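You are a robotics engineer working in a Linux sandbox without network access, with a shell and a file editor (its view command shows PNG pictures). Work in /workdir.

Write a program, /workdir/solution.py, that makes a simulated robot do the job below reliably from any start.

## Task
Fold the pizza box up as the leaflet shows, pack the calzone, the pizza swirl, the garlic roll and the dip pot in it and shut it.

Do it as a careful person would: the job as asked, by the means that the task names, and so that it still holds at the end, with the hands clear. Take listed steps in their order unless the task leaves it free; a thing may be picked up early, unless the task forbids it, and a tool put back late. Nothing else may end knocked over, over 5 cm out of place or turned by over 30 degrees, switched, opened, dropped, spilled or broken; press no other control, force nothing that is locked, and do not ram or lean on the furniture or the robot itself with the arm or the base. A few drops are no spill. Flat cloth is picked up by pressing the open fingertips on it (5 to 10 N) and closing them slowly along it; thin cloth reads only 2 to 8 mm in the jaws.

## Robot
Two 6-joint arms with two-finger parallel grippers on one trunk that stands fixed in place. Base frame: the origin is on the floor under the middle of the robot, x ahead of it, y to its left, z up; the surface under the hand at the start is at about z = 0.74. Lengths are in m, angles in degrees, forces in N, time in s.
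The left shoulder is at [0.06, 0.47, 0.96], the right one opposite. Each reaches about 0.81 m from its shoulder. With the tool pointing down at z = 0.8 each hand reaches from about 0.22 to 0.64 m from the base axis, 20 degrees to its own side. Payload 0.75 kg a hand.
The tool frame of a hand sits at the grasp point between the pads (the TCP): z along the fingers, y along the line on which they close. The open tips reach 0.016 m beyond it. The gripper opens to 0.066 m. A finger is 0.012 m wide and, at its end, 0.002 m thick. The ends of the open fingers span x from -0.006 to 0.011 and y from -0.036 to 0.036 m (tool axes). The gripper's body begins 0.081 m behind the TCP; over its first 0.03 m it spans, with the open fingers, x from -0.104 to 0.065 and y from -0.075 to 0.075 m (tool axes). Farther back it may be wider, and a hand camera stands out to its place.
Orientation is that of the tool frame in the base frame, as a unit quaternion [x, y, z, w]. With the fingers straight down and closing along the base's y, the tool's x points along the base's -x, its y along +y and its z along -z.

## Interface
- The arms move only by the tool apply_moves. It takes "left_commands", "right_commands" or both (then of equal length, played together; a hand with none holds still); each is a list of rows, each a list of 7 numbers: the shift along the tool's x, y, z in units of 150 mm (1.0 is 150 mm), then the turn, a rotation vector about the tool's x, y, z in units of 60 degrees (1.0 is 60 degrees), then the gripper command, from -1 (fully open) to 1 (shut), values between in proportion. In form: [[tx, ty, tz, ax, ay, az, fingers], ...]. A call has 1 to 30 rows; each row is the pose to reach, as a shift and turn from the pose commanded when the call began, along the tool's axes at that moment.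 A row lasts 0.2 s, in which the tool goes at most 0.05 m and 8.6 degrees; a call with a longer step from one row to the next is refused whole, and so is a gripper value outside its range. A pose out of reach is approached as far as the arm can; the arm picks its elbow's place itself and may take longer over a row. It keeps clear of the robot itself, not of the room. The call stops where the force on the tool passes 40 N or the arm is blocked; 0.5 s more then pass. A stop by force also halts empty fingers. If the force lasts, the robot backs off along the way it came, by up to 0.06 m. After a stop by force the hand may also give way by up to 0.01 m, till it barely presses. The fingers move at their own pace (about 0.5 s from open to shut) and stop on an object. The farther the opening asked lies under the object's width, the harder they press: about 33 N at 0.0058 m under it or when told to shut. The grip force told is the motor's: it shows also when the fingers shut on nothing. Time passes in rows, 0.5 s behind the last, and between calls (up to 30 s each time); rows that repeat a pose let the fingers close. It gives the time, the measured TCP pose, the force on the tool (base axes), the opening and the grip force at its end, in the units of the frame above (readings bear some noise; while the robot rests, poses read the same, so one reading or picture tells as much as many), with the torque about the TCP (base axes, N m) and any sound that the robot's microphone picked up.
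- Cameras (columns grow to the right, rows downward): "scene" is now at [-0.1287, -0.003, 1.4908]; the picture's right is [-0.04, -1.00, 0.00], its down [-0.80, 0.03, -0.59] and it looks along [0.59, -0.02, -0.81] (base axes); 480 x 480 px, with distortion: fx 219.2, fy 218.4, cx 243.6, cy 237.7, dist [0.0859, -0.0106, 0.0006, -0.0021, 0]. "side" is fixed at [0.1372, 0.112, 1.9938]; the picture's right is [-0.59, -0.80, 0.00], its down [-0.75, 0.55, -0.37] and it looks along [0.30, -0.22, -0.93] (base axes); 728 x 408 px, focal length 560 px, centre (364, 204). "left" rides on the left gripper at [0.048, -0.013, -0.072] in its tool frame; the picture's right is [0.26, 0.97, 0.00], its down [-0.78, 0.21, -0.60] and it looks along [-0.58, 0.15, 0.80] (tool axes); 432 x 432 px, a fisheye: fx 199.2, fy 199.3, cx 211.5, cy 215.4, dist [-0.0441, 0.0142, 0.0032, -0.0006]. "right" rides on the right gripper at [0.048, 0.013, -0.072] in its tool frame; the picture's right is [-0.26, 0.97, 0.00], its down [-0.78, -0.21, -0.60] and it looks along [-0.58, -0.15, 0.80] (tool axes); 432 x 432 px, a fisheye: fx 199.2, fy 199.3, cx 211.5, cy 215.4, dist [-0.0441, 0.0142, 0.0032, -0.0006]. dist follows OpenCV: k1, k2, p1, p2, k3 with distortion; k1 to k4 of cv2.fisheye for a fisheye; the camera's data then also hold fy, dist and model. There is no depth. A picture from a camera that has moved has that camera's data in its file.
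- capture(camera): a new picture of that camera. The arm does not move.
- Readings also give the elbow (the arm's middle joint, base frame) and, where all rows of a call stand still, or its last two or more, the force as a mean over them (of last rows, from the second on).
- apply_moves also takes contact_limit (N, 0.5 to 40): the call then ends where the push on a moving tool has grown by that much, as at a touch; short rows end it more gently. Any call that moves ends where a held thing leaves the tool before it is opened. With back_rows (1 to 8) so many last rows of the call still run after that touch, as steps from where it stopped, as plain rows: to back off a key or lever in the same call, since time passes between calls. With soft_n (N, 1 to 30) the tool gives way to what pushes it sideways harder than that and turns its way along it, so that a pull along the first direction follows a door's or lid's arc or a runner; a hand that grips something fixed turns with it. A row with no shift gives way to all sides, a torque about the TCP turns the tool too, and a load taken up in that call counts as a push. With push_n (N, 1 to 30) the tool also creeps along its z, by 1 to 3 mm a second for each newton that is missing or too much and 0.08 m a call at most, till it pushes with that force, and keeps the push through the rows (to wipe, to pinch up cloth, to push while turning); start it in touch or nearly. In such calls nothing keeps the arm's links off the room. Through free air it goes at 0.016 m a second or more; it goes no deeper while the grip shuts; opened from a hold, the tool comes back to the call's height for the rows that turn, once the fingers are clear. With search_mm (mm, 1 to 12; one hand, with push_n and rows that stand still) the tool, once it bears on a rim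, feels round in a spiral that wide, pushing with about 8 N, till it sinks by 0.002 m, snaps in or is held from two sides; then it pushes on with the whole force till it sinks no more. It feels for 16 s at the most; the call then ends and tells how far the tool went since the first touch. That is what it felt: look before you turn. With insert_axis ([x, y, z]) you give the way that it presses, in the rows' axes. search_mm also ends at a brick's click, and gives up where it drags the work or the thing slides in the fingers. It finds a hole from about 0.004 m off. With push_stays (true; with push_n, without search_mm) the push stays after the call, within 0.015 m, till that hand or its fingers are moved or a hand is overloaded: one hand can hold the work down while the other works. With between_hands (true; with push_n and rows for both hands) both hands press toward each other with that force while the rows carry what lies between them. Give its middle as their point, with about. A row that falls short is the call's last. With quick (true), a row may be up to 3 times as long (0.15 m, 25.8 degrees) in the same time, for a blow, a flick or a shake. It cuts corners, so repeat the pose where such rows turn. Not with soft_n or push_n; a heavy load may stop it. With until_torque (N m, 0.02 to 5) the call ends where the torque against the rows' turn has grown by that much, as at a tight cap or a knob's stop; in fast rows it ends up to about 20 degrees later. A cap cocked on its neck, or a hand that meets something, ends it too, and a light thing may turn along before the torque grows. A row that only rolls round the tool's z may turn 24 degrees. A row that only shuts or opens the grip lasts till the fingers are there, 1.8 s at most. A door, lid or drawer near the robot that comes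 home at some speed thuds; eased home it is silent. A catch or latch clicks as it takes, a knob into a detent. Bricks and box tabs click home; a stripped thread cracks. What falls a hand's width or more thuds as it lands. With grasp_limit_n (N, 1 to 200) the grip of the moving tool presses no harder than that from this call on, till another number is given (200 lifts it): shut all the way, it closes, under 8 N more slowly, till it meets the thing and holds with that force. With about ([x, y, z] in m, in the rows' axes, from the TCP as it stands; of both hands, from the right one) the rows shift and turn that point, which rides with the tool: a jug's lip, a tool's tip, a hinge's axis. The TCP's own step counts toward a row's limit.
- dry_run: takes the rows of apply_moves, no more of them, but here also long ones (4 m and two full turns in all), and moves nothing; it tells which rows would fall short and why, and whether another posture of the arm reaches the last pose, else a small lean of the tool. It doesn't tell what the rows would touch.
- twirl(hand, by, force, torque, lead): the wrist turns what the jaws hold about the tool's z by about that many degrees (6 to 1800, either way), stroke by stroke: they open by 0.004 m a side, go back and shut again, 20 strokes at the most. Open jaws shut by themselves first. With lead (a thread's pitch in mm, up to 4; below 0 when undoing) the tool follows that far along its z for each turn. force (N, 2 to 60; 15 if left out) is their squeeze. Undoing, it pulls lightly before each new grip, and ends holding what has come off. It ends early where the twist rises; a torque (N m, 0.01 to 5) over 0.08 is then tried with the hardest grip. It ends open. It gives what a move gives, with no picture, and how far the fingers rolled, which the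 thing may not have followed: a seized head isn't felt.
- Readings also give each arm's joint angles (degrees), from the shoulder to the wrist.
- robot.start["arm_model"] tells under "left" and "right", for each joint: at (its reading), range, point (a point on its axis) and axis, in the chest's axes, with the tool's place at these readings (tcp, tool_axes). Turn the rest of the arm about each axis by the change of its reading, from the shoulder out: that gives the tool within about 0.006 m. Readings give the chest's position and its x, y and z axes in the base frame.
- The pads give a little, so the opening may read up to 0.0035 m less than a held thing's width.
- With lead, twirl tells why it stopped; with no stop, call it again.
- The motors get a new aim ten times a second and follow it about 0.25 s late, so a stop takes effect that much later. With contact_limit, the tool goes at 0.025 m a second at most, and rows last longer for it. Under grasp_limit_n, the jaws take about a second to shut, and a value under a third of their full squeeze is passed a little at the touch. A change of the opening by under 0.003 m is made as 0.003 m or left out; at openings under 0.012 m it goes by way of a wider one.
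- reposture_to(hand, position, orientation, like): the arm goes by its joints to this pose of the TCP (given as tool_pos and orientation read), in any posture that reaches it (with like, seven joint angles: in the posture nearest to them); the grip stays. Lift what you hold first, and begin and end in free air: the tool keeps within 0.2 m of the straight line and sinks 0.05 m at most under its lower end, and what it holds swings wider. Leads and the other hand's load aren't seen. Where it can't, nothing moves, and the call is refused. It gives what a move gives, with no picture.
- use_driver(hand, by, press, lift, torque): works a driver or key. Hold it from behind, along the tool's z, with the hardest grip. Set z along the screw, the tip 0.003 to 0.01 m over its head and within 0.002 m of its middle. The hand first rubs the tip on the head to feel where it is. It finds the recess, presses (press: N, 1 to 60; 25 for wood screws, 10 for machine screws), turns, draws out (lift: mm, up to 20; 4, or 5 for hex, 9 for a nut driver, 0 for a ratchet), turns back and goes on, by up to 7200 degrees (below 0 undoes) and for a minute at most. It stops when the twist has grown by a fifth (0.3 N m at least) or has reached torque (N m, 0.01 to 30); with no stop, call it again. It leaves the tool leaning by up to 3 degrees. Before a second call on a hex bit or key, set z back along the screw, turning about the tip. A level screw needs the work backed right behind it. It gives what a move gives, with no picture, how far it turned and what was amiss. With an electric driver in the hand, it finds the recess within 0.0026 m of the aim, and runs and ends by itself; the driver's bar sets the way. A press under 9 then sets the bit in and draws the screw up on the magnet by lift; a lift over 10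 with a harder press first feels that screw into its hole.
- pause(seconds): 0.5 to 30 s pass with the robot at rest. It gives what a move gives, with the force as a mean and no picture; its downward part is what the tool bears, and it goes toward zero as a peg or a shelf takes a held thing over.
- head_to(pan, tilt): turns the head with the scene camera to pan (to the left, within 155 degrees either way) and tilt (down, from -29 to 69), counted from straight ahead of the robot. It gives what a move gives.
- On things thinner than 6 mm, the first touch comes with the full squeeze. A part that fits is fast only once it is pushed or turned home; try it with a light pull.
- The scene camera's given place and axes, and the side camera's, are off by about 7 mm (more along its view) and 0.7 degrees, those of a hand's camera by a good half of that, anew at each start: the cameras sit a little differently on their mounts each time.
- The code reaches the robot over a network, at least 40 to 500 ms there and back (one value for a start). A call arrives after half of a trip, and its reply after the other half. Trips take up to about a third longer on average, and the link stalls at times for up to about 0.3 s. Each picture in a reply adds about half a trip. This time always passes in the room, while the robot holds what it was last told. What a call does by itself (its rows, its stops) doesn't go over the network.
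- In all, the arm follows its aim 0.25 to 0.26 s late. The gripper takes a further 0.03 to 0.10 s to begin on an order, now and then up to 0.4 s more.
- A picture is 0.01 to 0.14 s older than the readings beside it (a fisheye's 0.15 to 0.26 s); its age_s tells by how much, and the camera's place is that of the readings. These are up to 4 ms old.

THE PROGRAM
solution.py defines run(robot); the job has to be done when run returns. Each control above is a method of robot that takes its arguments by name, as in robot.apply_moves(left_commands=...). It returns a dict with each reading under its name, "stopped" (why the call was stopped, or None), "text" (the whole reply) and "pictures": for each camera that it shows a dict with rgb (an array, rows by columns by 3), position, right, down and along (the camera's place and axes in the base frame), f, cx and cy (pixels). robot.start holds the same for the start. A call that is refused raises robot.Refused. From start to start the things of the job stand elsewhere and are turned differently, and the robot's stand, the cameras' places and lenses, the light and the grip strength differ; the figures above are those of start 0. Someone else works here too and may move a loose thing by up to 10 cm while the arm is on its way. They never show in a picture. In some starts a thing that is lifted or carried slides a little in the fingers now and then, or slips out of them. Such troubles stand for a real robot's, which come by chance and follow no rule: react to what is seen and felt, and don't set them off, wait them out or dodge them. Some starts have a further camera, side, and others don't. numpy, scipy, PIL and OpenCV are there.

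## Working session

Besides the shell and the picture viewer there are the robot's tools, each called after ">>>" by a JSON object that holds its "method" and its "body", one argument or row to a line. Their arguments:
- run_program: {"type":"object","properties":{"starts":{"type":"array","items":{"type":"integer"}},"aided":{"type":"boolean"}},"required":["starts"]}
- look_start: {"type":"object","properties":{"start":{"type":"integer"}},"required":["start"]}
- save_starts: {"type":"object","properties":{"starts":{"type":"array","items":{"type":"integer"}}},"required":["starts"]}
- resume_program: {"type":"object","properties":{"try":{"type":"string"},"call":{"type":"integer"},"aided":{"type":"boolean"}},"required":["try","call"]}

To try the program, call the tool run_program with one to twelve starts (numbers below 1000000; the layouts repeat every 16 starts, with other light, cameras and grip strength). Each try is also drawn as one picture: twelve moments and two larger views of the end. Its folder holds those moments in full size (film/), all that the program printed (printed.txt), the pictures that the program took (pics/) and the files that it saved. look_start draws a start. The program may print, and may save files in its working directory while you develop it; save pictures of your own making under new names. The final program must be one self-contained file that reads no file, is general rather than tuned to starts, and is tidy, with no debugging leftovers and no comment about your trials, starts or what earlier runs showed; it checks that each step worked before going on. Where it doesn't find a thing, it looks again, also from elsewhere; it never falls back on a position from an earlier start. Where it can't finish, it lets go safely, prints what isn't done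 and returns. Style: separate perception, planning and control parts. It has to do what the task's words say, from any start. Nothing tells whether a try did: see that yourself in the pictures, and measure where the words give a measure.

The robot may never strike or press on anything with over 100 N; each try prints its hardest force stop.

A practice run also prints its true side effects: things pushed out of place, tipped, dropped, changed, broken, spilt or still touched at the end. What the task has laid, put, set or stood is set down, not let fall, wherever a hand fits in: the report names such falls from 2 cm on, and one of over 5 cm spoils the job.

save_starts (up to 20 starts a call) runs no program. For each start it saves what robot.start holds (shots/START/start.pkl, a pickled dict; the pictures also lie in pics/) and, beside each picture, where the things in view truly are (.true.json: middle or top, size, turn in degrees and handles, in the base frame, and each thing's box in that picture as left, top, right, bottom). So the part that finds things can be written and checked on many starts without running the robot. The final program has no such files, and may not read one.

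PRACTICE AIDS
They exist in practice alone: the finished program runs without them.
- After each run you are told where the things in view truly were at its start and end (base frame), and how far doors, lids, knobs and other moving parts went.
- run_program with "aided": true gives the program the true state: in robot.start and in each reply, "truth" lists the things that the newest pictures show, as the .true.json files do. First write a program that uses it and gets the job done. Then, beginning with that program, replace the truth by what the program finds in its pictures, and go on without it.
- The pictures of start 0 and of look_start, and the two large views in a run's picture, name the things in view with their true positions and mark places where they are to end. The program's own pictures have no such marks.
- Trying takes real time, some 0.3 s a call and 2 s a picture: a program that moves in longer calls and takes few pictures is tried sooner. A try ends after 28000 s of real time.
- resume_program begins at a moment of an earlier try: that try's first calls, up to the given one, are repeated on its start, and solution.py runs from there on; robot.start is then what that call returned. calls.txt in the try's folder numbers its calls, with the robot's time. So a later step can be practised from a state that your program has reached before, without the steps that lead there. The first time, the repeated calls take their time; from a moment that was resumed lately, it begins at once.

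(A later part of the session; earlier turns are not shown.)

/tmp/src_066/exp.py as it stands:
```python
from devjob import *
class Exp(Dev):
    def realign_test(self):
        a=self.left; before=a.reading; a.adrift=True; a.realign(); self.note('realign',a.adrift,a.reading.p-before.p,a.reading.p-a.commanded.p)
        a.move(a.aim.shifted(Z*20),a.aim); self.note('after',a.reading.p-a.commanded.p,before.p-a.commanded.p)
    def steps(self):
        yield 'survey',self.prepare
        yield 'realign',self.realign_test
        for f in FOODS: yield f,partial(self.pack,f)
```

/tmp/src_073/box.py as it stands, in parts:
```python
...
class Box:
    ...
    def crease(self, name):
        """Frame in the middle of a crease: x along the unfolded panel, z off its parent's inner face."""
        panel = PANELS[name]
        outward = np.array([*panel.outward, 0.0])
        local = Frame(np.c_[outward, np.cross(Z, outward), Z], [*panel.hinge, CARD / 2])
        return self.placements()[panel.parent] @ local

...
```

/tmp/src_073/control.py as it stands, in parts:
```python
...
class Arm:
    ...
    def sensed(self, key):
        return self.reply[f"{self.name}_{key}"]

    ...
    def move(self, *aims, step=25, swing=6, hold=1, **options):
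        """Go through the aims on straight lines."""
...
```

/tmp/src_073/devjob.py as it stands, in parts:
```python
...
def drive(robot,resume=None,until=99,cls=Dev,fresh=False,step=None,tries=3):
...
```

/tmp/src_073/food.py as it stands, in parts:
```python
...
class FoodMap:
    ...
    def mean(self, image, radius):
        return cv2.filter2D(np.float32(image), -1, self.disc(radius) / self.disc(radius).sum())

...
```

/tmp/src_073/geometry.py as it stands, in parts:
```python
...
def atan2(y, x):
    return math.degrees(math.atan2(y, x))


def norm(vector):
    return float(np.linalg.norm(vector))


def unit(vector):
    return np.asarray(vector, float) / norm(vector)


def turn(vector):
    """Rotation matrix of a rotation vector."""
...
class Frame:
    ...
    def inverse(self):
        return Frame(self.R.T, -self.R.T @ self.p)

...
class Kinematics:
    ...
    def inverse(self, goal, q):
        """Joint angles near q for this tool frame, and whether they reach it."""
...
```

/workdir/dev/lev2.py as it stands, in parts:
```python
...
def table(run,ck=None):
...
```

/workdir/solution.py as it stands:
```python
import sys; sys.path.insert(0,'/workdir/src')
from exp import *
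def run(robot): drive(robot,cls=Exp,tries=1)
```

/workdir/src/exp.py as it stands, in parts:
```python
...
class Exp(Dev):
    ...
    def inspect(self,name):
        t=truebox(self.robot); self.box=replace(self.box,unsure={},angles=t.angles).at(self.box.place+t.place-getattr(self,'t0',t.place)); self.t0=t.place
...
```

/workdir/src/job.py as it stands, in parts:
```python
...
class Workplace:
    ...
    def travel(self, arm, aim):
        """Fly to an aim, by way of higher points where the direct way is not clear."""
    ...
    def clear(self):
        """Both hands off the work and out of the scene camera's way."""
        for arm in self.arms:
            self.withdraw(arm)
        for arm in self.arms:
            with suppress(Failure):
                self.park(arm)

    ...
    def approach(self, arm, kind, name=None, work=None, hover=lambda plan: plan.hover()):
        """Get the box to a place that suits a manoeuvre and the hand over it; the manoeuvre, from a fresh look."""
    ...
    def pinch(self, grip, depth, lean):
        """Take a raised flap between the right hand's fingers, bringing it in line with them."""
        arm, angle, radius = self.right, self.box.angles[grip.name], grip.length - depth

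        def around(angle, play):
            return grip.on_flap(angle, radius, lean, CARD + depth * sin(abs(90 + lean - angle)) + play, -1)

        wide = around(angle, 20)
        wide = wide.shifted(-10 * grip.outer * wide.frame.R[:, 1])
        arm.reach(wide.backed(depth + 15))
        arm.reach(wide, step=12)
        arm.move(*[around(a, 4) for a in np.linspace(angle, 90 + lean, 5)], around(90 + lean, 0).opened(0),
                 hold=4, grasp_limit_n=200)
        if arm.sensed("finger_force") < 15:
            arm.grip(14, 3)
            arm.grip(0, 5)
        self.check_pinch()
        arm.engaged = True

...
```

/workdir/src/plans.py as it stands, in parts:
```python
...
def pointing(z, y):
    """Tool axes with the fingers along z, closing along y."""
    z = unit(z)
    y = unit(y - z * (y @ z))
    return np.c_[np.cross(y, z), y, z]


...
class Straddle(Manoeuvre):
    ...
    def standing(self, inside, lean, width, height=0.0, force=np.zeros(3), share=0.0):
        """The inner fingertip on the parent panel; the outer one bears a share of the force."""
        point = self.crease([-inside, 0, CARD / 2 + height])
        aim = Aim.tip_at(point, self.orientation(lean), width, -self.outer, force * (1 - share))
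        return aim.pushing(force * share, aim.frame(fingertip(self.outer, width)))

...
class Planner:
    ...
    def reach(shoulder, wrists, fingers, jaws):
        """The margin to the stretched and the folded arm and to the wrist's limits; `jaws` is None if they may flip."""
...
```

```bash
cd /workdir; grep -h "STOP" runs/074_start*/detail.txt | cut -c1-120 | head -20; grep "lever from\|station" runs/074_start10/detail.txt | head; python dev/lev2.py 074_start10 1 2 5; python dev/lev2.py 074_start4 4 5
```

```text
195 STOP stopped in row 6 (right hand): the force on the tool passed its limit at 40 N (the readings are from after the
264 STOP stopped in row 3 (right hand): the force on the tool passed its limit at 51 N (the readings are from after the
274 STOP stopped in row 4 (right hand): the force on the tool passed its limit at 40 N (the readings are from after the
358 STOP stopped in row 2 (right hand): the force on the tool passed its limit at 40 N (the readings are from after the
373 STOP stopped in row 2 (right hand): the force on the tool passed its limit at 47 N (the readings are from after the
420 STOP stopped in row 2 (right hand): the force on the tool passed its limit at 40 N (the readings are from after the
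196 STOP stopped in row 2 (right hand): the force on the tool passed its limit at 40 N (the readings are from after the
210 STOP stopped in row 2 (right hand): the force on the tool passed its limit at 40 N (the readings are from after the
345 STOP stopped in row 2 (right hand): the force on the tool passed its limit at 40 N (the readings are from after the
171 STOP stopped in row 2 (right hand): the force on the tool passed its limit at 40 N (the readings are from after the
186 STOP stopped in row 2 (right hand): the force on the tool passed its limit at 40 N (the readings are from after the
225 STOP stopped in row 2 (right hand): the force on the tool passed its limit at 42 N (the readings are from after the
290 STOP stopped in row 2 (right hand): the force on the tool passed its limit at 40 N (the readings are from after the
379 STOP stopped in row 2 (right hand): the force on the tool passed its limit at 46 N (the readings are from after the
396 STOP stopped in row 3 (right hand): the force on the tool passed its limit at 40 N (the readings are from after the
413 STOP stopped in row 3 (right hand): the force on the tool passed its limit at 41 N (the readings are from after the
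430 STOP stopped in row 3 (right hand): the force on the tool passed its limit at 42 N (the readings are from after the
69 t113 station Lever [ 365.8 -262.8    2.7] -> [ 320.  -327.     2.7]
100 t161 lever from 83 fS 0>20>4 d 2 0 -0
100 t161 station Lever [ 331.3 -314.9    4.1] -> [ 360.  -326.     4.1]
114 t178 station Lever [ 364.9 -328.1    2.9] -> [ 360.  -346.     2.9]
141 t211 lever from 128 nS 0>0>0 d 0 0 0
155 t226 lever from 145 nS 0>0>0 d 0 0 0
172 t244 lever from 159 nS 0>0>0 d 0 0 0
187 t260 lever from 176 nS 0>0>0 d 0 0 0
187 t260 station Lever [ 359.4 -343.2    3.2] -> [ 320.  -367.     3.2]
198 t277 station Lever [ 361.5 -341.5    3.2] -> [ 320.  -367.     3.2]
(128, 141, 'near side', '0>0>0', '0 0 0') 
(145, 155, 'near side', '0>0>0', '0 0 0') 
(212, 229, 'far wing', '0>14>0', '5 0 0') dir 24
  216 in -28,5.1 l-3 w65.6/0 F  -2  -0   3 slide  -2   0 dq  1.1  0.5 a0
  219 in -25,1.3 l-2 w65.3/0 F   1  -0  26 slide  -2   0 dq  1.0  0.3 a0
  220 in -24,1.3 l-2 w60.5/8 F  -2  -0  31 slide   2   1 dq  0.1 -0.1 a0
  221 in -24,2.1 l1 w58.9/13 F  -0  -1  19 slide  -0   0 dq -1.7  2.7 a5
  222 in -24,2.0 l2 w58.9/13 F  17   4  21 slide  -1  -0 dq -0.8  1.5 a7
  223 in -24,1.7 l5 w58.6/12 F  13   3  28 slide   0  -0 dq -1.1  2.1 a11
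  224 in -24,1.8 l7 w58.2/11 F  17   4  28 slide   0   0 dq -1.1  2.2 a14
  225 in -24,1.5 l10 w53.8/0 F  11   5  33 slide  -0  -0 dq -1.2  2.7 a0
  226 in -24,1.7 l12 w47.0/0 F  11   3  35 slide  -0  -0 dq -1.0  2.3 a0
  227 in -23,1.7 l15 w30.4/0 F   3   0  36 slide   0   0 dq -1.2  3.9 a0
(161, 173, 'near side', '0>4>1', '4 0 1') dir 106
  168 in -17,2.0 l-2 w65.1/0 F  -4  -2  24 slide   1   0 dq  0.6  0.1 a0
  169 in -16,1.8 l-2 w61.8/12 F  -1  -3  28 slide  -0   0 dq  0.1 -0.1 a0
  170 in -17,2.0 l1 w61.4/14 F  -8  -3  26 slide  -0   0 dq  0.3 -1.1 a4
  171 in -16,2.0 l2 w65.9/0 F  -4   1   2 slide  -0  -4 dq  0.3 -0.6 a1
  172 in -18,3.0 l2 w65.9/0 F  -0   0  -5 slide   3  -0 dq -0.1 -0.2 a1
(176, 188, 'near side', '1>5>0', '2 -2 0') dir 107
  183 in -17,1.9 l-2 w65.5/0 F  -4  -1  21 slide   2   0 dq  0.9 -0.2 a1
  184 in -17,1.9 l-2 w62.2/11 F  -4  -3  29 slide  -0   0 dq -0.0  0.0 a1
  185 in -17,1.9 l1 w61.8/14 F  -7  -3  28 slide  -0   0 dq  0.3 -1.2 a5
  186 in -15,2.0 l2 w61.1/0 F  -1   1   0 slide  -1  -1 dq  0.1 -0.3 a0
  187 in -17,4.4 l3 w65.9/0 F  -1   0  -6 slide   2  -2 dq -0.2 -0.3 a0
```

```bash
cd /workdir; cat > dev/lev3.py <<'EOF'
import sys,glob; sys.path.insert(0,'/workdir/dev')
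from lev2 import *
rows=[]
for a in sys.argv[1:]:
  for run in sorted(glob.glob('/workdir/runs/'+a+'*')):
    run=run.split('/')[-1]
    try: T=table(run)
    except Exception as e: print(run,e); continue
    for st,R in T.items():
        a0,top,a1=map(float,st[3].split('>'))
        if a0>1.3 or not R: continue
        H=[r for r in R if r['g']>3 and r['a']>3 and r['a']<=22 and r['lean']>-1]
        if not H: continue
        k=max(range(len(H)),key=lambda i:H[i]['a']); last=H[max(0,k-1):k+1] if top<17 else [r for r in H if 9<=r['a']<=20] or H[-1:]
        d=R[0]['dirn']; o=np.array([cos(d),sin(d),0]); w0=[r for r in R if r['g']>3][0]['w']
        rows.append((st[2],np.mean([r['g'] for r in last]),np.mean([r['F']@o for r in last]),np.mean([r['F'][2] for r in last]),top,d,w0-H[k]['w'],norm(list(map(float,st[4].split()[:2]))),run))
for n in ('far side','near side','far wing','near wing','flap'):
    print(n)
    print('; '.join('G%.0f P%.0f N%.0f d%.0f >%.0f%s%s'%(r[1],r[2],r[3],r[5],r[4],' piv%.0f'%r[6] if r[6]>3.5 else '',' sl%.0f'%r[7] if r[7]>12 else '') for r in sorted([r for r in rows if r[0]==n],key=lambda r:r[1]+r[2]/2)))
EOF
python dev/lev3.py 071 072 073 074
```

```text
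far side
G6 P2 N9 d-43 >5 piv7; G9 P-3 N26 d-98 >5; G9 P-3 N19 d-92 >5 sl30; G9 P-2 N25 d-106 >6 sl52; G10 P-2 N23 d-108 >5 sl16; G10 P-2 N16 d-90 >6 sl23; G10 P-2 N14 d-86 >6 sl23; G9 P-1 N14 d-50 >5 piv5; G9 P-1 N17 d-69 >5 sl35; G10 P-2 N15 d-87 >5 sl17; G9 P0 N22 d-67 >3; G10 P-2 N27 d-99 >5 sl27; G10 P-2 N27 d-100 >6 sl16; G10 P-1 N24 d-96 >6 sl15; G10 P-1 N17 d-91 >5 sl26; G10 P-1 N25 d-112 >5 sl12; G11 P-3 N16 d-82 >5; G10 P-0 N24 d-103 >6; G9 P0 N17 d-69 >5 sl35; G9 P1 N16 d-68 >5 sl59; G10 P-2 N15 d-85 >5 sl32; G9 P1 N14 d-66 >5 sl24; G10 P-1 N16 d-79 >5 sl22; G10 P-0 N25 d-108 >5; G9 P1 N16 d-66 >5 sl32; G11 P-2 N15 d-83 >5; G10 P-0 N15 d-75 >5; G10 P-0 N14 d-76 >5; G10 P1 N15 d-70 >5 sl29; G11 P-1 N15 d-76 >5 sl44; G11 P-0 N16 d-83 >4; G10 P1 N15 d-72 >5 sl22; G11 P1 N15 d-65 >4 sl35; G12 P-1 N15 d-83 >5 sl13; G11 P1 N16 d-68 >5 sl26; G11 P2 N15 d-60 >5 sl24; G12 P1 N14 d-66 >5; G12 P2 N14 d-67 >6; G13 P1 N16 d-67 >6; G11 P6 N14 d-49 >5 piv17; G12 P5 N22 d-49 >6; G10 P11 N26 d-67 >8; G14 P4 N14 d-49 >5 piv5 sl13; G10 P13 N25 d-43 >9; G14 P4 N16 d-67 >6 piv7; G13 P7 N16 d-50 >5 piv16; G11 P12 N22 d-55 >6 piv4 sl17; G14 P6 N16 d-42 >7 piv6; G14 P7 N16 d-43 >6 piv7; G11 P12 N28 d-65 >7; G13 P10 N23 d-41 >12; G12 P10 N23 d-41 >12; G11 P13 N27 d-50 >9; G12 P11 N28 d-49 >11; G14 P8 N23 d-50 >10; G12 P13 N24 d-42 >15; G12 P14 N27 d-62 >6; G14 P9 N24 d-43 >10; G12 P13 N24 d-40 >14; G13 P12 N25 d-45 >26 sl13; G11 P16 N28 d-18 >20; G13 P13 N24 d-126 >12 piv5 sl14; G14 P10 N24 d-43 >9; G14 P12 N25 d-79 >5 piv7 sl46; G14 P11 N24 d-115 >5 piv6 sl28; G13 P14 N28 d-50 >8; G14 P10 N24 d-32 >15; G14 P12 N24 d-42 >10; G13 P13 N28 d-50 >9; G14 P12 N24 d-50 >6; G13 P13 N25 d-53 >14 piv5 sl26; G14 P12 N25 d-115 >8 piv5 sl22; G14 P12 N24 d-60 >10 piv8 sl32; G15 P10 N24 d-32 >12; G14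 P12 N24 d-121 >9 sl25; G14 P14 N24 d-52 >8 piv4 sl18; G16 P10 N24 d-131 >14; G15 P12 N25 d-127 >8; G14 P12 N23 d-20 >17; G14 P14 N24 d-32 >18; G18 P7 N30 d-67 >14 piv5; G14 P13 N25 d-135 >17; G14 P14 N24 d-18 >19; G14 P14 N24 d-49 >9 sl13; G15 P14 N25 d-62 >7 sl22; G14 P14 N25 d-32 >15; G15 P12 N24 d-59 >11 piv4 sl23; G15 P13 N24 d-44 >14; G15 P12 N23 d-42 >11; G15 P13 N24 d-68 >11 piv7 sl39; G18 P8 N21 d-49 >8 piv11; G15 P13 N23 d-47 >10; G15 P13 N24 d-28 >16; G15 P14 N24 d-31 >14; G15 P13 N24 d-52 >14; G15 P14 N24 d-21 >17; G15 P15 N26 d-43 >9; G18 P9 N20 d-42 >7 piv14; G18 P11 N23 d-18 >19 piv5; G18 P14 N30 d-43 >11; G22 P13 N22 d-41 >7 piv10
near side
G10 P-0 N24 d112 >3; G12 P-3 N14 d89 >5 sl39; G13 P-2 N28 d99 >4; G14 P-1 N28 d107 >5; G14 P-0 N26 d106 >4; G8 P13 N32 d107 >15 sl13; G9 P12 N32 d112 >11; G11 P9 N31 d88 >13; G14 P5 N25 d113 >8; G15 P4 N24 d90 >10; G10 P13 N32 d119 >14; G14 P7 N25 d121 >16 piv14; G13 P11 N32 d101 >28; G15 P7 N25 d130 >13; G16 P7 N30 d114 >11; G14 P12 N25 d128 >7; G16 P7 N24 d130 >12; G13 P13 N25 d121 >18; G17 P6 N24 d114 >12; G15 P10 N34 d93 >12; G14 P11 N28 d116 >14; G17 P6 N22 d89 >8 piv5; G16 P8 N24 d122 >13 piv11; G15 P11 N32 d118 >14; G14 P13 N32 d122 >14; G14 P13 N24 d123 >37 sl13; G15 P13 N25 d132 >36; G19 P5 N27 d89 >13 piv6; G16 P12 N25 d123 >37 sl13; G19 P5 N24 d89 >8 piv8; G18 P8 N32 d122 >21; G17 P11 N25 d163 >36 piv9; G20 P5 N24 d114 >9; G21 P8 N31 d114 >11 piv8; G20 P12 N31 d114 >17
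far wing
G8 P3 N8 d-18 >5 piv7; G13 P4 N15 d-13 >5; G11 P6 N13 d-43 >7 piv17; G14 P8 N23 d-53 >11; G11 P15 N26 d-30 >15; G14 P9 N22 d-52 >11; G11 P15 N28 d24 >14; G11 P15 N29 d-30 >14; G11 P15 N29 d-29 >16; G11 P16 N29 d-30 >15; G12 P15 N31 d-18 >30; G12 P15 N28 d-19 >15; G15 P11 N25 d14 >18; G14 P11 N22 d-22 >11; G14 P12 N22 d-22 >11; G14 P13 N20 d-15 >11; G14 P13 N24 d-31 >22; G15 P13 N23 d-30 >22; G15 P13 N22 d-15 >14; G17 P10 N19 d-13 >10 piv7; G15 P14 N23 d-16 >25; G15 P15 N29 d25 >25; G14 P16 N26 d-12 >15; G18 P8 N23 d-43 >15; G14 P17 N28 d-11 >16; G18 P10 N23 d-43 >14 piv8; G14 P17 N30 d24 >15; G18 P10 N27 d-43 >14; G18 P11 N22 d27 >16; G19 P14 N25 d-14 >24; G24 P14 N29 d-46 >13 piv13
near wing
G12 P12 N30 d144 >11; G15 P7 N29 d156 >7; G17 P5 N22 d107 >12; G14 P11 N27 d126 >18; G12 P15 N32 d140 >46; G15 P10 N30 d125 >10; G13 P14 N29 d144 >14; G12 P16 N35 d143 >15; G18 P4 N24 d109 >16; G14 P12 N28 d-137 >19; G15 P13 N25 d144 >24; G14 P15 N28 d157 >14; G15 P13 N30 d157 >10; G15 P14 N26 d171 >46; G16 P13 N25 d144 >47; G19 P9 N26 d-138 >24 piv4; G20 P10 N25 d148 >23 piv17
flap
G7 P8 N24 d-94 >10; G7 P8 N26 d-95 >11; G8 P8 N24 d-94 >11; G10 P8 N25 d-94 >11; G13 P4 N14 d-95 >7 piv18; G14 P4 N15 d-97 >7 piv20; G14 P4 N23 d-91 >12; G14 P4 N26 d-102 >15; G14 P5 N20 d-92 >11; G13 P9 N29 d-81 >16 piv6; G15 P9 N24 d-142 >48; G16 P6 N32 d-98 >16 piv13; G14 P11 N26 d-101 >41 piv5 sl25; G15 P9 N31 d-81 >19; G14 P12 N31 d-126 >46; G14 P11 N28 d-81 >40 sl48; G14 P11 N26 d-98 >40 sl37; G15 P11 N28 d-58 >18; G14 P12 N28 d-128 >14 piv4; G18 P5 N27 d-85 >17 piv11; G18 P7 N24 d-58 >15; G18 P8 N25 d-136 >45 piv6
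```

```bash
cd /workdir; cat > /tmp/t1.py <<'EOF'
import sys; sys.path.insert(0,'/workdir/dev')
from lev2 import *
def sh(run,idx):
    T=table(run)
    for i,(st,rows) in enumerate(T.items()):
        if i in idx:
            L=PANELS[st[2]].length
            print(run,st)
            for r in rows:
                p=turn(Y*r['a'])@r['o']; p0=r['i']
                print('  l%.1f a%.1f w%.1f/%.0f  outer tip in flap frame %.1f %.1f (rel. to pivot height %.1f) F %.0f %.0f %.0f'%(r['lean'],r['a'],r['w'],r['g'],p[0]-L,p[2],p[2]-(p0[2]-1.5),*r['F']))
sh('074_start4',[0,10,13]); sh('074_start13',[10]); sh('074_start14',[7,15])
EOF
python /tmp/t1.py
```

```text
074_start4 (73, 90, 'far side', '0>11>0', '0 3 -1')
  l-2.3 a0.1 w65.9/0  outer tip in flap frame 5.1 -2.8 (rel. to pivot height -1.3) F 2 1 23
  l-2.6 a0.1 w62.5/11  outer tip in flap frame 1.8 -2.8 (rel. to pivot height -1.4) F -5 2 30
  l0.8 a4.4 w62.2/14  outer tip in flap frame 1.5 -2.9 (rel. to pivot height -1.5) F 3 2 19
  l2.2 a6.2 w62.2/14  outer tip in flap frame 2.1 -2.8 (rel. to pivot height -1.5) F 11 -8 22
  l4.3 a8.9 w61.8/13  outer tip in flap frame 2.0 -2.9 (rel. to pivot height -1.6) F 9 -6 28
  l6.5 a11.1 w61.8/12  outer tip in flap frame 1.6 -2.4 (rel. to pivot height -1.1) F 10 -7 28
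  l8.8 a0.1 w55.9/0  outer tip in flap frame -4.7 8.8 (rel. to pivot height 10.0) F 8 -7 28
  l10.8 a0.1 w48.1/0  outer tip in flap frame -12.5 9.1 (rel. to pivot height 10.4) F 8 -6 29
  l13.9 a0.1 w37.7/0  outer tip in flap frame -22.8 9.5 (rel. to pivot height 10.5) F 4 -6 31
074_start4 (280, 291, 'near wing', '0>11>0', '3 0 1')
  l-2.5 a0.4 w65.9/0  outer tip in flap frame 2.3 -2.3 (rel. to pivot height -1.6) F -0 -0 24
  l-2.5 a0.4 w57.7/11  outer tip in flap frame -3.7 -2.2 (rel. to pivot height -1.2) F -3 -0 30
  l0.4 a4.7 w57.3/14  outer tip in flap frame -4.0 -2.2 (rel. to pivot height -1.0) F -5 -2 23
  l2.5 a7.6 w57.0/13  outer tip in flap frame -4.4 -1.7 (rel. to pivot height -0.7) F -12 7 31
  l4.7 a10.6 w57.0/13  outer tip in flap frame -4.0 -1.6 (rel. to pivot height -0.4) F -13 4 30
  l4.9 a10.7 w56.6/12  outer tip in flap frame -4.4 -1.3 (rel. to pivot height -0.3) F -11 3 30
  l5.0 a0.3 w65.5/0  outer tip in flap frame 8.0 6.5 (rel. to pivot height 7.0) F -1 1 4
074_start4 (334, 353, 'near wing', '1>46>22', '-3 3 1')
  l-2.5 a1.2 w65.1/0  outer tip in flap frame 3.8 -2.8 (rel. to pivot height -2.2) F 3 -1 22
  l-2.3 a1.5 w56.6/12  outer tip in flap frame -3.1 -2.7 (rel. to pivot height -1.7) F -3 -1 29
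  l0.7 a5.8 w56.6/14  outer tip in flap frame -3.0 -2.4 (rel. to pivot height -1.6) F -4 -3 25
  l2.6 a8.5 w56.2/14  outer tip in flap frame -3.6 -2.5 (rel. to pivot height -1.3) F -15 10 33
  l4.9 a11.9 w56.2/13  outer tip in flap frame -3.5 -2.3 (rel. to pivot height -1.2) F -13 4 32
  l7.2 a15.1 w55.9/13  outer tip in flap frame -3.3 -2.3 (rel. to pivot height -1.1) F -15 6 31
  l9.9 a19.0 w55.5/12  outer tip in flap frame -4.2 -1.5 (rel. to pivot height -0.7) F -15 7 33
  l12.7 a23.0 w55.1/10  outer tip in flap frame -4.6 -1.3 (rel. to pivot height -0.2) F -15 6 34
  l16.6 a28.6 w54.8/12  outer tip in flap frame -4.4 -0.8 (rel. to pivot height 0.1) F -14 5 31
  l21.0 a34.9 w53.6/9  outer tip in flap frame -4.0 -0.2 (rel. to pivot height 0.2) F -8 -0 24
  l24.8 a40.3 w52.9/6  outer tip in flap frame -4.0 0.1 (rel. to pivot height 0.6) F -10 3 26
  l28.8 a46.1 w52.2/5  outer tip in flap frame -3.5 0.3 (rel. to pivot height 0.6) F -6 1 20
  l28.9 a46.2 w52.2/5  outer tip in flap frame -3.6 0.3 (rel. to pivot height 0.7) F -5 1 19
074_start13 (311, 325, 'near wing', '0>10>0', '2 0 0')
  l-2.1 a0.1 w66.0/0  outer tip in flap frame 8.7 -2.1 (rel. to pivot height -1.0) F 1 -0 12
  l-2.3 a0.1 w57.8/10  outer tip in flap frame 0.9 -2.3 (rel. to pivot height -0.9) F 3 -1 21
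  l0.7 a4.8 w57.5/13  outer tip in flap frame 1.0 -2.5 (rel. to pivot height -1.2) F -3 -2 20
  l2.6 a7.3 w57.5/16  outer tip in flap frame 0.6 -2.6 (rel. to pivot height -1.1) F -12 4 31
  l4.6 a10.3 w57.1/15  outer tip in flap frame 0.2 -2.5 (rel. to pivot height -1.1) F -14 4 31
  l4.9 a10.5 w56.8/14  outer tip in flap frame 0.2 -2.5 (rel. to pivot height -1.0) F -12 3 30
074_start14 (215, 235, 'near side', '1>28>9', '5 2 3')
  l-1.9 a0.9 w65.9/0  outer tip in flap frame -0.2 -3.2 (rel. to pivot height -1.4) F -3 -1 23
  l-1.6 a1.2 w61.6/10  outer tip in flap frame -4.3 -2.7 (rel. to pivot height -1.2) F -3 -2 30
  l1.9 a5.6 w61.2/16  outer tip in flap frame -4.6 -2.3 (rel. to pivot height -0.7) F -10 -3 28
  l1.5 a4.8 w59.8/12  outer tip in flap frame -4.5 -2.5 (rel. to pivot height -0.7) F -4 10 27
  l3.2 a7.1 w59.4/10  outer tip in flap frame -4.0 -2.4 (rel. to pivot height -0.7) F -7 10 31
  l5.4 a9.7 w59.4/10  outer tip in flap frame -4.9 -2.1 (rel. to pivot height -0.3) F -6 10 32
  l7.8 a12.7 w59.0/9  outer tip in flap frame -3.9 -2.2 (rel. to pivot height -0.4) F -7 10 30
  l9.2 a14.5 w59.0/19  outer tip in flap frame -4.3 -2.2 (rel. to pivot height -0.2) F -5 10 32
  l12.8 a18.8 w58.7/12  outer tip in flap frame -3.7 -1.5 (rel. to pivot height -0.0) F -6 9 32
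  l17.0 a24.0 w58.3/9  outer tip in flap frame -4.5 -0.9 (rel. to pivot height 0.6) F -5 4 27
  l20.3 a28.1 w57.6/6  outer tip in flap frame -4.3 -0.5 (rel. to pivot height 0.6) F -3 4 25
  l25.2 a9.0 w40.0/0  outer tip in flap frame -23.7 13.9 (rel. to pivot height 14.7) F 3 1 20
  l30.3 a9.0 w52.2/0  outer tip in flap frame -2.9 22.2 (rel. to pivot height 21.1) F 8 -0 -5
074_start14 (400, 421, 'flap', '0>46>22', '1 0 0')
  l-2.6 a0.3 w65.2/0  outer tip in flap frame 12.8 -3.1 (rel. to pivot height -1.7) F -0 1 23
  l-2.6 a0.4 w58.7/10  outer tip in flap frame 6.8 -3.1 (rel. to pivot height -1.5) F -2 1 30
  l0.7 a5.2 w58.3/17  outer tip in flap frame 6.4 -3.4 (rel. to pivot height -1.9) F -6 1 29
  l2.4 a7.7 w58.0/15  outer tip in flap frame 5.9 -3.7 (rel. to pivot height -2.1) F -11 -10 31
  l4.7 a11.4 w58.0/15  outer tip in flap frame 5.9 -4.2 (rel. to pivot height -2.7) F -10 -7 30
  l7.6 a15.5 w57.6/14  outer tip in flap frame 5.4 -4.4 (rel. to pivot height -2.9) F -12 -7 34
  l10.2 a19.1 w57.2/13  outer tip in flap frame 5.4 -4.6 (rel. to pivot height -3.2) F -10 -7 30
  l13.1 a22.8 w56.9/11  outer tip in flap frame 5.3 -4.4 (rel. to pivot height -3.2) F -12 -8 31
  l17.1 a28.6 w56.2/13  outer tip in flap frame 5.0 -4.6 (rel. to pivot height -3.6) F -11 -6 31
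  l21.2 a34.5 w55.4/7  outer tip in flap frame 4.6 -4.9 (rel. to pivot height -4.0) F -7 -1 26
  l25.1 a40.3 w54.4/6  outer tip in flap frame 4.0 -5.4 (rel. to pivot height -4.5) F -7 -3 22
  l29.0 a46.0 w53.3/4  outer tip in flap frame 3.6 -5.7 (rel. to pivot height -5.0) F -8 -2 24
  l29.2 a46.1 w53.3/4  outer tip in flap frame 3.6 -5.6 (rel. to pivot height -4.9) F -7 -2 24
  l30.0 a22.2 w65.2/0  outer tip in flap frame 15.0 16.6 (rel. to pivot height 14.9) F 7 0 -6
```

```bash
cd /workdir; ls -la src_old src_v1 pics | head -60; for r in 002 003 004 005 006 007 008 009 010 011 012; do echo == $r; ls runs/${r}_* | head -12 | tr '\n' ' '; done
```

```text
pics:
total 8
drwxr-xr-x  2 agent agent 4096 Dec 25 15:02 .
drwxr-xr-x 10 agent agent 4096 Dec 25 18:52 ..

src_old:
total 72
drwxr-xr-x  3 agent agent  4096 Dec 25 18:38 .
drwxr-xr-x 10 agent agent  4096 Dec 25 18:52 ..
drwxr-xr-x  2 agent agent  4096 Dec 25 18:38 __pycache__
-rw-r--r--  1 agent agent   849 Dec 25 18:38 aided.py
-rw-r--r--  1 agent agent  3628 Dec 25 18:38 box.py
-rw-r--r--  1 agent agent  9446 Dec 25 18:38 control.py
-rw-r--r--  1 agent agent  3906 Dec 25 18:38 geometry.py
-rw-r--r--  1 agent agent  3386 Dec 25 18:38 harness.py
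-rw-r--r--  1 agent agent  7986 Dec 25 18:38 skills.py
-rw-r--r--  1 agent agent  5897 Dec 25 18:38 steps.py
-rw-r--r--  1 agent agent 12289 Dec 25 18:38 vision.py

src_v1:
total 80
drwxr-xr-x  2 agent agent  4096 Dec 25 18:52 .
drwxr-xr-x 10 agent agent  4096 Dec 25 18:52 ..
-rw-r--r--  1 agent agent   849 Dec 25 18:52 aided.py
-rw-r--r--  1 agent agent  3628 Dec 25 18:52 box.py
-rw-r--r--  1 agent agent  3565 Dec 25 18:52 calib.py
-rw-r--r--  1 agent agent 10791 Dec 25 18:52 control.py
-rw-r--r--  1 agent agent  3906 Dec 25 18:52 geometry.py
-rw-r--r--  1 agent agent  3386 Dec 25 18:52 harness.py
-rw-r--r--  1 agent agent  5238 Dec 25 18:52 room.py
-rw-r--r--  1 agent agent  7986 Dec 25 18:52 skills.py
-rw-r--r--  1 agent agent  5897 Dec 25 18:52 steps.py
-rw-r--r--  1 agent agent 12289 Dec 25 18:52 vision.py
== 002
calls.txt film film.png pics printed.txt solution.py == 003
calls.txt film film.png log.pkl pics printed.txt solution.py == 004
calls.txt film film.png log.pkl pics printed.txt solution.py == 005
calls.txt film film.png log.pkl pics printed.txt solution.py == 006
calls.txt film film.png log.pkl pics printed.txt solution.py == 007
calls.txt film film.png log.pkl pics printed.txt solution.py == 008
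calls.txt film film.png log.pkl pics printed.txt solution.py == 009
calls.txt film film.png log.pkl pics printed.txt solution.py == 010
calls.txt film film.png log.pkl pics printed.txt solution.py == 011
calls.txt film film.png log.pkl pics printed.txt solution.py == 012
calls.txt film film.png log.pkl pics printed.txt solution.py 
```

```bash
cd /workdir; ls runs | tr '\n' ' '; echo; for r in 002 003 004 005 006 007 008 009 010 011 012 013 014; do echo == $r; grep -h "^ *def \|^ *#" runs/${r}_*/solution.py | sort -u | head -6 | cut -c1-140; done; echo; sed -n 1,45p runs/004_*/solution.py | cut -c1-200
```

```text
002_start0 003_start2 004_start2 005_start2 006_start2 007_start0 008_start9 009_start2 010_start2 011_start2 012_start2 013_start2 014_start11 014_start3 014_start9 015_start3 015_start9 016_start9 017_start9 018_start9 019_start9 020_start9 021_start9 022_start9 023_start9 024_start9 025_start9 026_start9 027_start9 028_start9 029_start9 030_start9 031_start9 032_start9 033_start9 034_start9 035_start9 036_start9 037_start9 038_start9 039_start9 040_start9 041_start9 042_start9 043_start9 044_start9 045_start9 046_start9 047_start9 048_start9 049_start0 049_start13 049_start3 049_start9 050_start0 050_start10 050_start13 050_start14 050_start3 050_start9 051_start9 052_start0 052_start10 052_start9 053_start0 054_start0 055_start0 056_start0 057_start0 058_start0 059_start0 060_start0 061_start19 061_start24 061_start26 061_start27 061_start29 061_start30 062_start19 063_start19 064_start0 065_start32 065_start33 065_start34 065_start37 065_start38 065_start40 065_start42 065_start45 065_start46 065_start47 066_start0 066_start10 066_start13 066_start14 066_start2 066_start4 066_start5 066_start8 067_start0 068_start0 069_start0 070_start0 071_start0 071_start10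 071_start13 071_start14 071_start2 071_start4 071_start5 071_start8 072_start10 072_start13 072_start14 072_start4 072_start5 072_start8 073_start10 073_start13 073_start14 073_start4 074_start10 074_start13 074_start14 074_start4 
== 002
    def go(h,p,R,g=-1):
def run(robot):
== 003
def run(robot):
== 004
def run(robot):
== 005
    def W(u,v,w): return np.r_[b.truth['pizza box']['centre'][:2],0.7415]+Rb@np.array([u,v,w])*1e-3
    def down():
    def look(tag,left=False):
def run(robot):
== 006
    # left scoops the inner wall without a hold
    def W(u,v,w): return np.r_[b.truth['pizza box']['centre'][:2],0.740]+Rb@np.array([u,v,w])*1e-3
    def down(h,lim=5):
    def look(h,tag):
def run(robot):
== 007
    def RB(): return rot(Z,b.truth['pizza box']['yaw']+180)
    def W(u,v,w): return np.r_[b.truth['pizza box']['centre'][:2],0.740]+RB()@np.array([u,v,w])*1e-3
    def look(tag):
    def touch(d=0.02,lim=4):
def run(robot):
== 008
def run(robot):
== 009
    def A(out,z,lean,w=w):
def lift(b,h,hinge,n,sy,L,top,th0=0):
def run(robot):
== 010
    def A(out,z,lean,w=w):
    def lean(): return np.degrees(np.arcsin(a.R[:,2]@n))
def lift(b,h,hinge,n,sy,L,top,press=12,grip=12,th0=0):
def run(robot):
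== 011
    def A(out,z,lean,w=w):
    def lean(): return np.degrees(np.arcsin(a.R[:,2]@n))
def lift(b,h,hinge,n,sy,L,top,press=20,grip=9,th0=0):
def run(robot):
== 012
    def A(out,z,lean,w=w):
    def lean(): return np.degrees(np.arcsin(a.R[:,2]@n))
def lift(b,h,hinge,n,sy,L,top,press=26,grip=20,th0=0):
def run(robot):
== 013
    def A(out,z,lean,w=w):
    def lean(): return np.degrees(np.arcsin(a.R[:,2]@n))
def lift(b,h,hinge,n,sy,L,phs,name,press=22,grip=14,th0=0):
def run(robot):
== 014
    def ok(h,p,R):
def run(robot):

import sys; sys.path.insert(0,'/workdir/dev')
from lib0 import *
import flatfit
def run(robot):
    b=Bot(robot); b.rec('start',robot.start)
    Rb,tb=rot(Z,1.4),np.array([0.4054,-0.2207,0.7415])
    W=lambda u,v,w: tb+Rb@np.array([u,v,w])*1e-3
    h='right'
    b.go('left',[0.29,-0.02,0.83],rot(X,-50)@rot(Z,90)@DOWN)
    R=Rb@rot(Y,2.9*-1)@rot(Z,90)@DOWN
    b.reach(h,W(-113,0,40),R); b.show(h)
    pic=b.cap(h); x,n,m=flatfit.fit(pic,Rb,tb); tip=x[:3]+np.cross(x[3:],b.pos(h)-pic['position']); print(tip,np.degrees(x[3:]),n,m)
    R=rv(-x[3:])@R
    b.reach(h,W(-113,0,24)-tip,R); b.show(h)
    for k in range(8):
        b.go(h,b.cp[h]-Z*0.003); b.show(h,'down')
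    b.cap(h); b.cap('left'); b.angles()
    for w in (0.062,0.058,0.054,0.050):
        b.go(h,g=G(w),grasp_limit_n=6,hold=4); b.show(h,'close'); b.angles()
    b.cap(h); b.cap('left'); b.angles()
    piv=b.cp[h]+Rb@np.array([0.025,0,-0.016]); p0=b.cp[h]; R0=b.cR[h]
    for a in (5,10,15,20,30,40):
        Q=rot(Rb@Y,a)
        b.go(h,piv+Q@(p0-piv),Q@R0,g=G(0.046),turn=3); b.show(h,f'rot{a}'); b.cap(h); b.cap('left'); b.angles()
    b.go(h,g=-1,hold=3); b.cap(h); b.angles()
    b.go(h,b.cp[h]+Z*0.06); b.cap(h); b.cap('left'); b.angles()
    b.last=robot.pause(seconds=10); b.cap(h); b.angles()
    b.save(); print('wall',time.time()-b.t0)
```

```bash
cd /workdir; cat > src/exp3.py <<'EOF'
from exp import *
class Sk(Lever):
    def __init__(s,box,name,slant,yaw): super().__init__(box,0,name); s.slant,s.yaw=slant,yaw
    def orientation(s,lean): return s.crease.R@turn(-Y*lean)@turn(Z*s.yaw)@turn(-X*s.slant)@pointing(-Z,s.outer*X)
class Exp3(Exp):
    def probe(self,name,slant,yaw):
        arm=self.right; self.inspect(name); self.approach(arm,Lever,name)
        plan=Sk(self.box,name,slant,yaw); h=6*abs(sin(slant))
        inside=min(18,(OPEN-4)*cos(yaw)-plan.length-6*abs(sin(yaw))); width=OPEN; lean=-atan2(CARD,width-4); floor=plan.length-8
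        self.travel(arm,plan.standing(inside,lean,width,60))
        arm.reach(plan.standing(inside,lean,width,14+h)); arm.reach(plan.standing(inside,lean,width,6+h),step=10)
        arm.move(plan.standing(inside,lean,width,h),plan.standing(inside,lean,width,h-1,-Z*22,.3),step=3,hold=3)
        force=-Z*22*np.clip(26/max(arm.force[2],1),.9,1.6)
        arm.move(replace(plan.standing(inside,lean,width,h-1,force,.3),width=floor),hold=5,grasp_limit_n=11)
        inside,width=min(inside,-plan.crease.inverse()(arm.tip(-plan.outer))[0]),arm.width
        outward,radial=plan.crease.R[:,0],unit((plan.crease.p-arm.shoulder)*[1,1,0])
        for lean,g in ((-1,12),(0.5,13),(2,14),(3,14)):
            arm.move(replace(plan.standing(inside,lean,width,h-1,force),width=floor),swing=1.5,hold=0,grasp_limit_n=g)
            force+=np.clip([.6,.6,1]*(arm.force-Z*24-5*outward-6*(outward@radial)*radial),-10,10)
            inside,width=inside-(width-arm.width)/2,arm.width
        a=now(self.robot,name); F=arm.force; held=None
        for g in (12,10,8,6.5,5,4,3,2):
            if now(self.robot,name)<3: break
            held=arm.sensed('finger_force'); arm.move(arm.aim,hold=2,grasp_limit_n=g)
        print('s%d y%d: w%.0f a%.0f P%.0f N%.0f held %s%s'%(slant,yaw,width,a,F@outward,F[2],held,'+'*(now(self.robot,name)>3)),end=' | ')
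        arm.move(plan.standing(inside,lean,arm.width,h+.5),plan.standing(inside+3,lean,OPEN,h+3),plan.standing(inside,0,OPEN,50),hold=0,grasp_limit_n=200)
    def probes(self,name,L):
        for v in L:
            try: self.probe(name,*v)
            except Failure as e: print(v,'F',str(e)[14:44],end=' | '); self.clear()
        print()
    def steps(self):
        yield 'survey',self.prepare
        yield 'a',partial(self.probes,'far wing',[(0,0),(10,0),(-10,0),(25,0),(-25,0),(42,0),(-42,0),(0,8),(0,-8),(0,20),(0,-20),(20,12),(20,-12),(-20,12),(-20,-12),(0,0)])
        yield 'b',partial(self.probes,'far side',[(0,0),(10,0),(-10,0),(25,0),(-25,0),(42,0),(-42,0),(0,8),(0,-8),(20,10),(20,-10),(-20,10),(-20,-10),(0,0)])
EOF
cat > solution.py <<'EOF'
import sys; sys.path.insert(0,'/workdir/src')
from exp3 import *
def run(robot): drive(robot,cls=Exp3,tries=1)
EOF
```

```text
(no output)
```

>>> {"method": "run_program", "body": {
  "starts": [0,13],
  "aided": true
}}

```text
start 0: the program ran to its end; ended at 1147 s after 669 calls; force stops 0; side effects: none; picture: runs/075_start0/film.png
truly, at the start (base frame, m): pizza box middle [0.423, -0.202, 0.741], turned -170.0 degrees; calzone middle [0.406, 0.088, 0.762], turned -84.0 degrees; pizza box inside top [0.424, -0.204, 0.743], turned -170.0 degrees; pizza swirl middle [0.486, 0.088, 0.76], turned -50.0 degrees; garlic roll middle [0.566, 0.088, 0.762], turned -90.0 degrees; dip pot middle [0.644, 0.089, 0.762], turned -80.0 degrees; pizza box right side middle [0.309, -0.221, 0.741], turned to 0.0 degrees (shut 90.0, open 0.0); pizza box right back ear middle [0.33, -0.34, 0.741], turned to 0.0 degrees (shut 90.0, open 0.0); pizza box right front ear middle [0.289, -0.101, 0.741], turned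 to -0.0 degrees (shut 90.0, open 0.0); pizza box back wall middle [0.444, -0.321, 0.741], turned to -0.0 degrees (shut 90.0, open 0.0); pizza box front wall middle [0.403, -0.083, 0.741], turned to -0.0 degrees (shut 90.0, open 0.0); pizza box wall top middle [0.399, -0.056, 0.741], turned to -0.0 degrees (shut 90.0, open 0.0); pizza box left side middle [0.538, -0.183, 0.741], turned to 0.0 degrees (shut 90.0, open 0.0); pizza box inner wall middle [0.394, -0.03, 0.741], turned to 0.0 degrees (shut 90.0, open 0.0); pizza box left back ear middle [0.557, -0.302, 0.741], turned to 0.0 degrees (shut 90.0, open 0.0); pizza box left front ear middle [0.517, -0.062, 0.741], turned to -0.0 degrees (shut 90.0, open 0.0)
truly, at the end (base frame, m): pizza box middle [0.459, -0.3, 0.741], turned -172.0 degrees; calzone middle [0.406, 0.088, 0.762], turned -84.0 degrees; pizza box inside top [0.459, -0.302, 0.743], turned -172.0 degrees; pizza swirl middle [0.486, 0.088, 0.76], turned -50.0 degrees; garlic roll middle [0.566, 0.088, 0.762], turned -90.0 degrees; dip pot middle [0.644, 0.089, 0.762], turned -80.0 degrees; pizza box right back ear middle [0.361, -0.435, 0.742], turned to 0.2 degrees (shut 90.0, open 0.0); pizza box right lid wing middle [0.386, -0.551, 0.742], turned to 0.7 degrees (shut 90.0, open 0.0); pizza box back wall middle [0.475, -0.42, 0.741], turned to -0.0 degrees (shut 90.0, open 0.0); pizza box lid middle [0.491, -0.534, 0.741], turned to -0.0 degrees (shut 90.0, open 0.0); pizza box right side middle [0.344, -0.315, 0.742], turned to 0.3 degrees (shut 90.0, open 0.0); pizza box lid flap middle [0.505, -0.644, 0.742], turned to 0.4 degrees (shut 90.0, open 0.0); folded class t-shirt middle [0.526, 0.273, 0.791], turned -90.0 degrees; folded class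 t-shirt middle [0.528, 0.28, 0.771], turned -89.0 degrees; pizza box left lid wing middle [0.596, -0.523, 0.742], turned to 0.2 degrees (shut 90.0, open 0.0); pizza box left back ear middle [0.589, -0.404, 0.742], turned to 0.4 degrees (shut 90.0, open 0.0)
truly, parts that move: pizza box right side turns from 90 (shut) to 0 (open) degrees: 0 at the start, 0 to 0.4 on the way, 0.3 at the end; pizza box right back ear turns from 90 (shut) to 0 (open) degrees: 0 at the start, 0 to 0.2 on the way, 0.2 at the end; pizza box right front ear turns from 90 (shut) to 0 (open) degrees: -0 at the start, -0 to 0.3 on the way, 0.3 at the end; pizza box back wall turns from 90 (shut) to 0 (open) degrees: -0 at the start, -0.2 to 0.2 on the way, -0 at the end; pizza box front wall turns from 90 (shut) to 0 (open) degrees: -0 at the start, -0 to 0.6 on the way, 0.1 at the end; pizza box wall top turns from 90 (shut) to 0 (open) degrees: -0 at the start, -0 to -0 on the way, -0 at the end; pizza box left side turns from 90 (shut) to 0 (open) degrees: 0 at the start, -0.1 to 8.7 on the way, 0.3 at the end; pizza box inner wall turns from 90 (shut) to 0 (open) degrees: 0 at the start, 0 to 0 on the way, -0 at the end
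s0 y0: w58 a9 P12 N25 held 3.1+ | s10 y0: w30 a2 P9 N21 held None | s-10 y0: w56 a8 P13 N24 held 4.0 | s25 y0: w32 a0 P12 N26 held None | s-25 y0: w57 a5 P11 N25 held 12.8 | s42 y0: w31 a0 P9 N23 held None | (-42, 0) F has no clear way to [ 616. -54 | s0 y8: w57 a8 P12 N24 held 3.3+ | s0 y-8: w58 a9 P11 N24 held 3.6+ | s0 y20: w62 a8 P12 N24 held 6.8 | s0 y-20: w61 a8 P12 N23 held 3.6+ | s20 y12: w32 a1 P12 N23 held None | s20 y-12: w31 a0 P12 N26 held None | s-20 y12: w32 a0 P14 N25 held None | (-20, 12) F cannot reach [ 631. -524.  809 | s-20 y-12: w59 a7 P12 N24 held 11.4 | s0 y0: w57 a10 P13 N22 held 3.7+ | 
s0 y0: w62 a8 P12 N23 held 3.6+ | s10 y0: w58 a7 P13 N24 held 11.8 | s-10 y0: w60 a7 P21 N23 held 3.9+ | s25 y0: w50 a1 P7 N26 held None | s-25 y0: w40 a1 P13 N24 held None | (42, 0) F has no clear way to [ 581. -27 | s-42 y0: w38 a0 P12 N24 held None | s0 y8: w60 a8 P14 N25 held 3.3+ | s0 y-8: w60 a7 P9 N25 held 3.6+ | s20 y10: w60 a8 P12 N23 held 3.4+ | s20 y-10: w41 a0 P13 N24 held None | s-20 y10: w39 a0 P13 N23 held None | s-20 y-10: w40 a1 P12 N24 held None | s0 y0: w60 a8 P13 N25 held 4.0+ | 
669 t1147 END b  |  box 459 -300 741 yaw 8 tilt 0
wall 653

start 13: the program ran to its end; ended at 1013 s after 710 calls; force stops 3, the hardest at 40 N; side effects: none; picture: runs/075_start13/film.png
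truly, at the start (base frame, m): pizza box middle [0.322, -0.173, 0.741], turned 175.0 degrees; calzone middle [0.228, 0.151, 0.762], turned -81.0 degrees; pizza box inside top [0.322, -0.175, 0.743], turned 175.0 degrees; pizza swirl middle [0.307, 0.155, 0.76], turned -47.0 degrees; garlic roll middle [0.387, 0.16, 0.762], turned -87.0 degrees; dip pot middle [0.465, 0.165, 0.762], turned -77.0 degrees; cooling board middle [0.347, 0.158, 0.745], turned -87.0 degrees; folded class t-shirt middle [0.376, 0.373, 0.791], turned -90.0 degrees; pizza box front wall middle [0.333, -0.053, 0.741], turned to -0.0 degrees (shut 90.0, open 0.0); pizza box wall top middle [0.336, -0.025, 0.741], turned to -0.0 degrees (shut 90.0, open 0.0); folded class t-shirt middle [0.378, 0.38, 0.771], turned -89.0 degrees; pizza box inner wall middle [0.338, 0.001, 0.741], turned to 0.0 degrees (shut 90.0, open 0.0); pizza box left side middle [0.437, -0.184, 0.741], turned to 0.0 degrees (shut 90.0, open 0.0); pizza box right side middle [0.207, -0.162, 0.741], turned to 0.0 degrees (shut 90.0, open 0.0); folded class t-shirt middle [0.366, 0.374, 0.75], turned -91.0 degrees; pizza box left front ear middle [0.448, -0.062, 0.741], turned to -0.0 degrees (shut 90.0, open 0.0)
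truly, at the end (base frame, m): pizza box middle [0.319, -0.138, 0.741], turned 171.0 degrees; calzone middle [0.228, 0.151, 0.762], turned -81.0 degrees; pizza box inside top [0.318, -0.14, 0.743], turned 171.0 degrees; pizza swirl middle [0.307, 0.155, 0.76], turned -47.0 degrees; garlic roll middle [0.387, 0.16, 0.762], turned -87.0 degrees; dip pot middle [0.465, 0.165, 0.762], turned -77.0 degrees; folded class t-shirt middle [0.376, 0.373, 0.791], turned -90.0 degrees; folded class t-shirt middle [0.378, 0.38, 0.771], turned -89.0 degrees; pizza box lid flap middle [0.264, -0.481, 0.742], turned to 0.4 degrees (shut 90.0, open 0.0); folded class t-shirt middle [0.366, 0.374, 0.75], turned -91.0 degrees; pizza box left lid wing middle [0.386, -0.391, 0.742], turned to 0.2 degrees (shut 90.0, open 0.0); pizza box lid middle [0.282, -0.372, 0.742], turned to -0.0 degrees (shut 90.0, open 0.0); pizza box right lid wing middle [0.177, -0.358, 0.742], turned to 0.6 degrees (shut 90.0, open 0.0); pizza box left back ear middle [0.414, -0.275, 0.742], turned to 0.5 degrees (shut 90.0, open 0.0); pizza box back wall middle [0.3, -0.258, 0.742], turned to 0.0 degrees (shut 90.0, open 0.0); pizza box right back ear middle [0.186, -0.239, 0.742], turned to 0.3 degrees (shut 90.0, open 0.0)
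truly, parts that move: pizza box front wall turns from 90 (shut) to 0 (open) degrees: -0 at the start, -0 to 0.2 on the way, 0.1 at the end; pizza box wall top turns from 90 (shut) to 0 (open) degrees: -0 at the start, -0 to -0 on the way, -0 at the end; pizza box inner wall turns from 90 (shut) to 0 (open) degrees: 0 at the start, 0 to 0 on the way, -0 at the end; pizza box left side turns from 90 (shut) to 0 (open) degrees: 0 at the start, 0 to 8.5 on the way, 0.4 at the end; pizza box right side turns from 90 (shut) to 0 (open) degrees: 0 at the start, 0 to 0.4 on the way, 0.3 at the end; pizza box left front ear turns from 90 (shut) to 0 (open) degrees: -0 at the start, -0 to 0.3 on the way, 0.3 at the end; pizza box right front ear turns from 90 (shut) to 0 (open) degrees: -0 at the start, -0 to 0.2 on the way, 0.2 at the end; pizza box lid flap turns from 90 (shut) to 0 (open) degrees: 0 at the start, 0 to 0.5 on the way, 0.4 at the end
s0 y0: w56 a8 P13 N23 held 3.8+ | s10 y0: w32 a1 P0 N30 held None | s-10 y0: w57 a6 P13 N22 held 3.4+ | (-10, 0) F stopped in row 2 (right hand): | s25 y0: w33 a1 P1 N30 held None | s-25 y0: w32 a0 P11 N28 held None | s42 y0: w32 a0 P7 N22 held None | s-42 y0: w30 a1 P12 N24 held None | s0 y8: w57 a10 P12 N21 held 3.4+ | s0 y-8: w58 a8 P12 N24 held 3.8+ | s0 y20: w58 a8 P10 N23 held 3.4+ | (0, 20) F stopped in row 2 (right hand): | s0 y-20: w61 a9 P12 N24 held 3.9+ | s20 y12: w56 a7 P9 N25 held 3.0+ | s20 y-12: w31 a0 P11 N24 held None | s-20 y12: w31 a0 P11 N26 held None | s-20 y-12: w30 a1 P11 N23 held None | s0 y0: w56 a10 P11 N25 held 3.5+ | (0, 0) F stopped in row 2 (right hand): | 
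s0 y0: w40 a1 P2 N26 held None | s10 y0: w58 a6 P8 N24 held 3.8+ | s-10 y0: w39 a0 P9 N26 held None | s25 y0: w46 a3 P10 N26 held None | s-25 y0: w40 a1 P8 N24 held None | (42, 0) F has no clear way to [ 423. -14 | s-42 y0: w40 a0 P6 N26 held None | s0 y8: w62 a7 P9 N25 held 3.6+ | s0 y-8: w60 a7 P7 N25 held 6.8 | s20 y10: w44 a4 P8 N26 held 3.3+ | s20 y-10: w41 a0 P8 N24 held None | s-20 y10: w39 a0 P8 N23 held None | s-20 y-10: w41 a1 P7 N24 held None | s0 y0: w60 a8 P8 N24 held 3.2+ | 
710 t1013 END b  |  box 319 -138 741 yaw -9 tilt 0
wall 598
```

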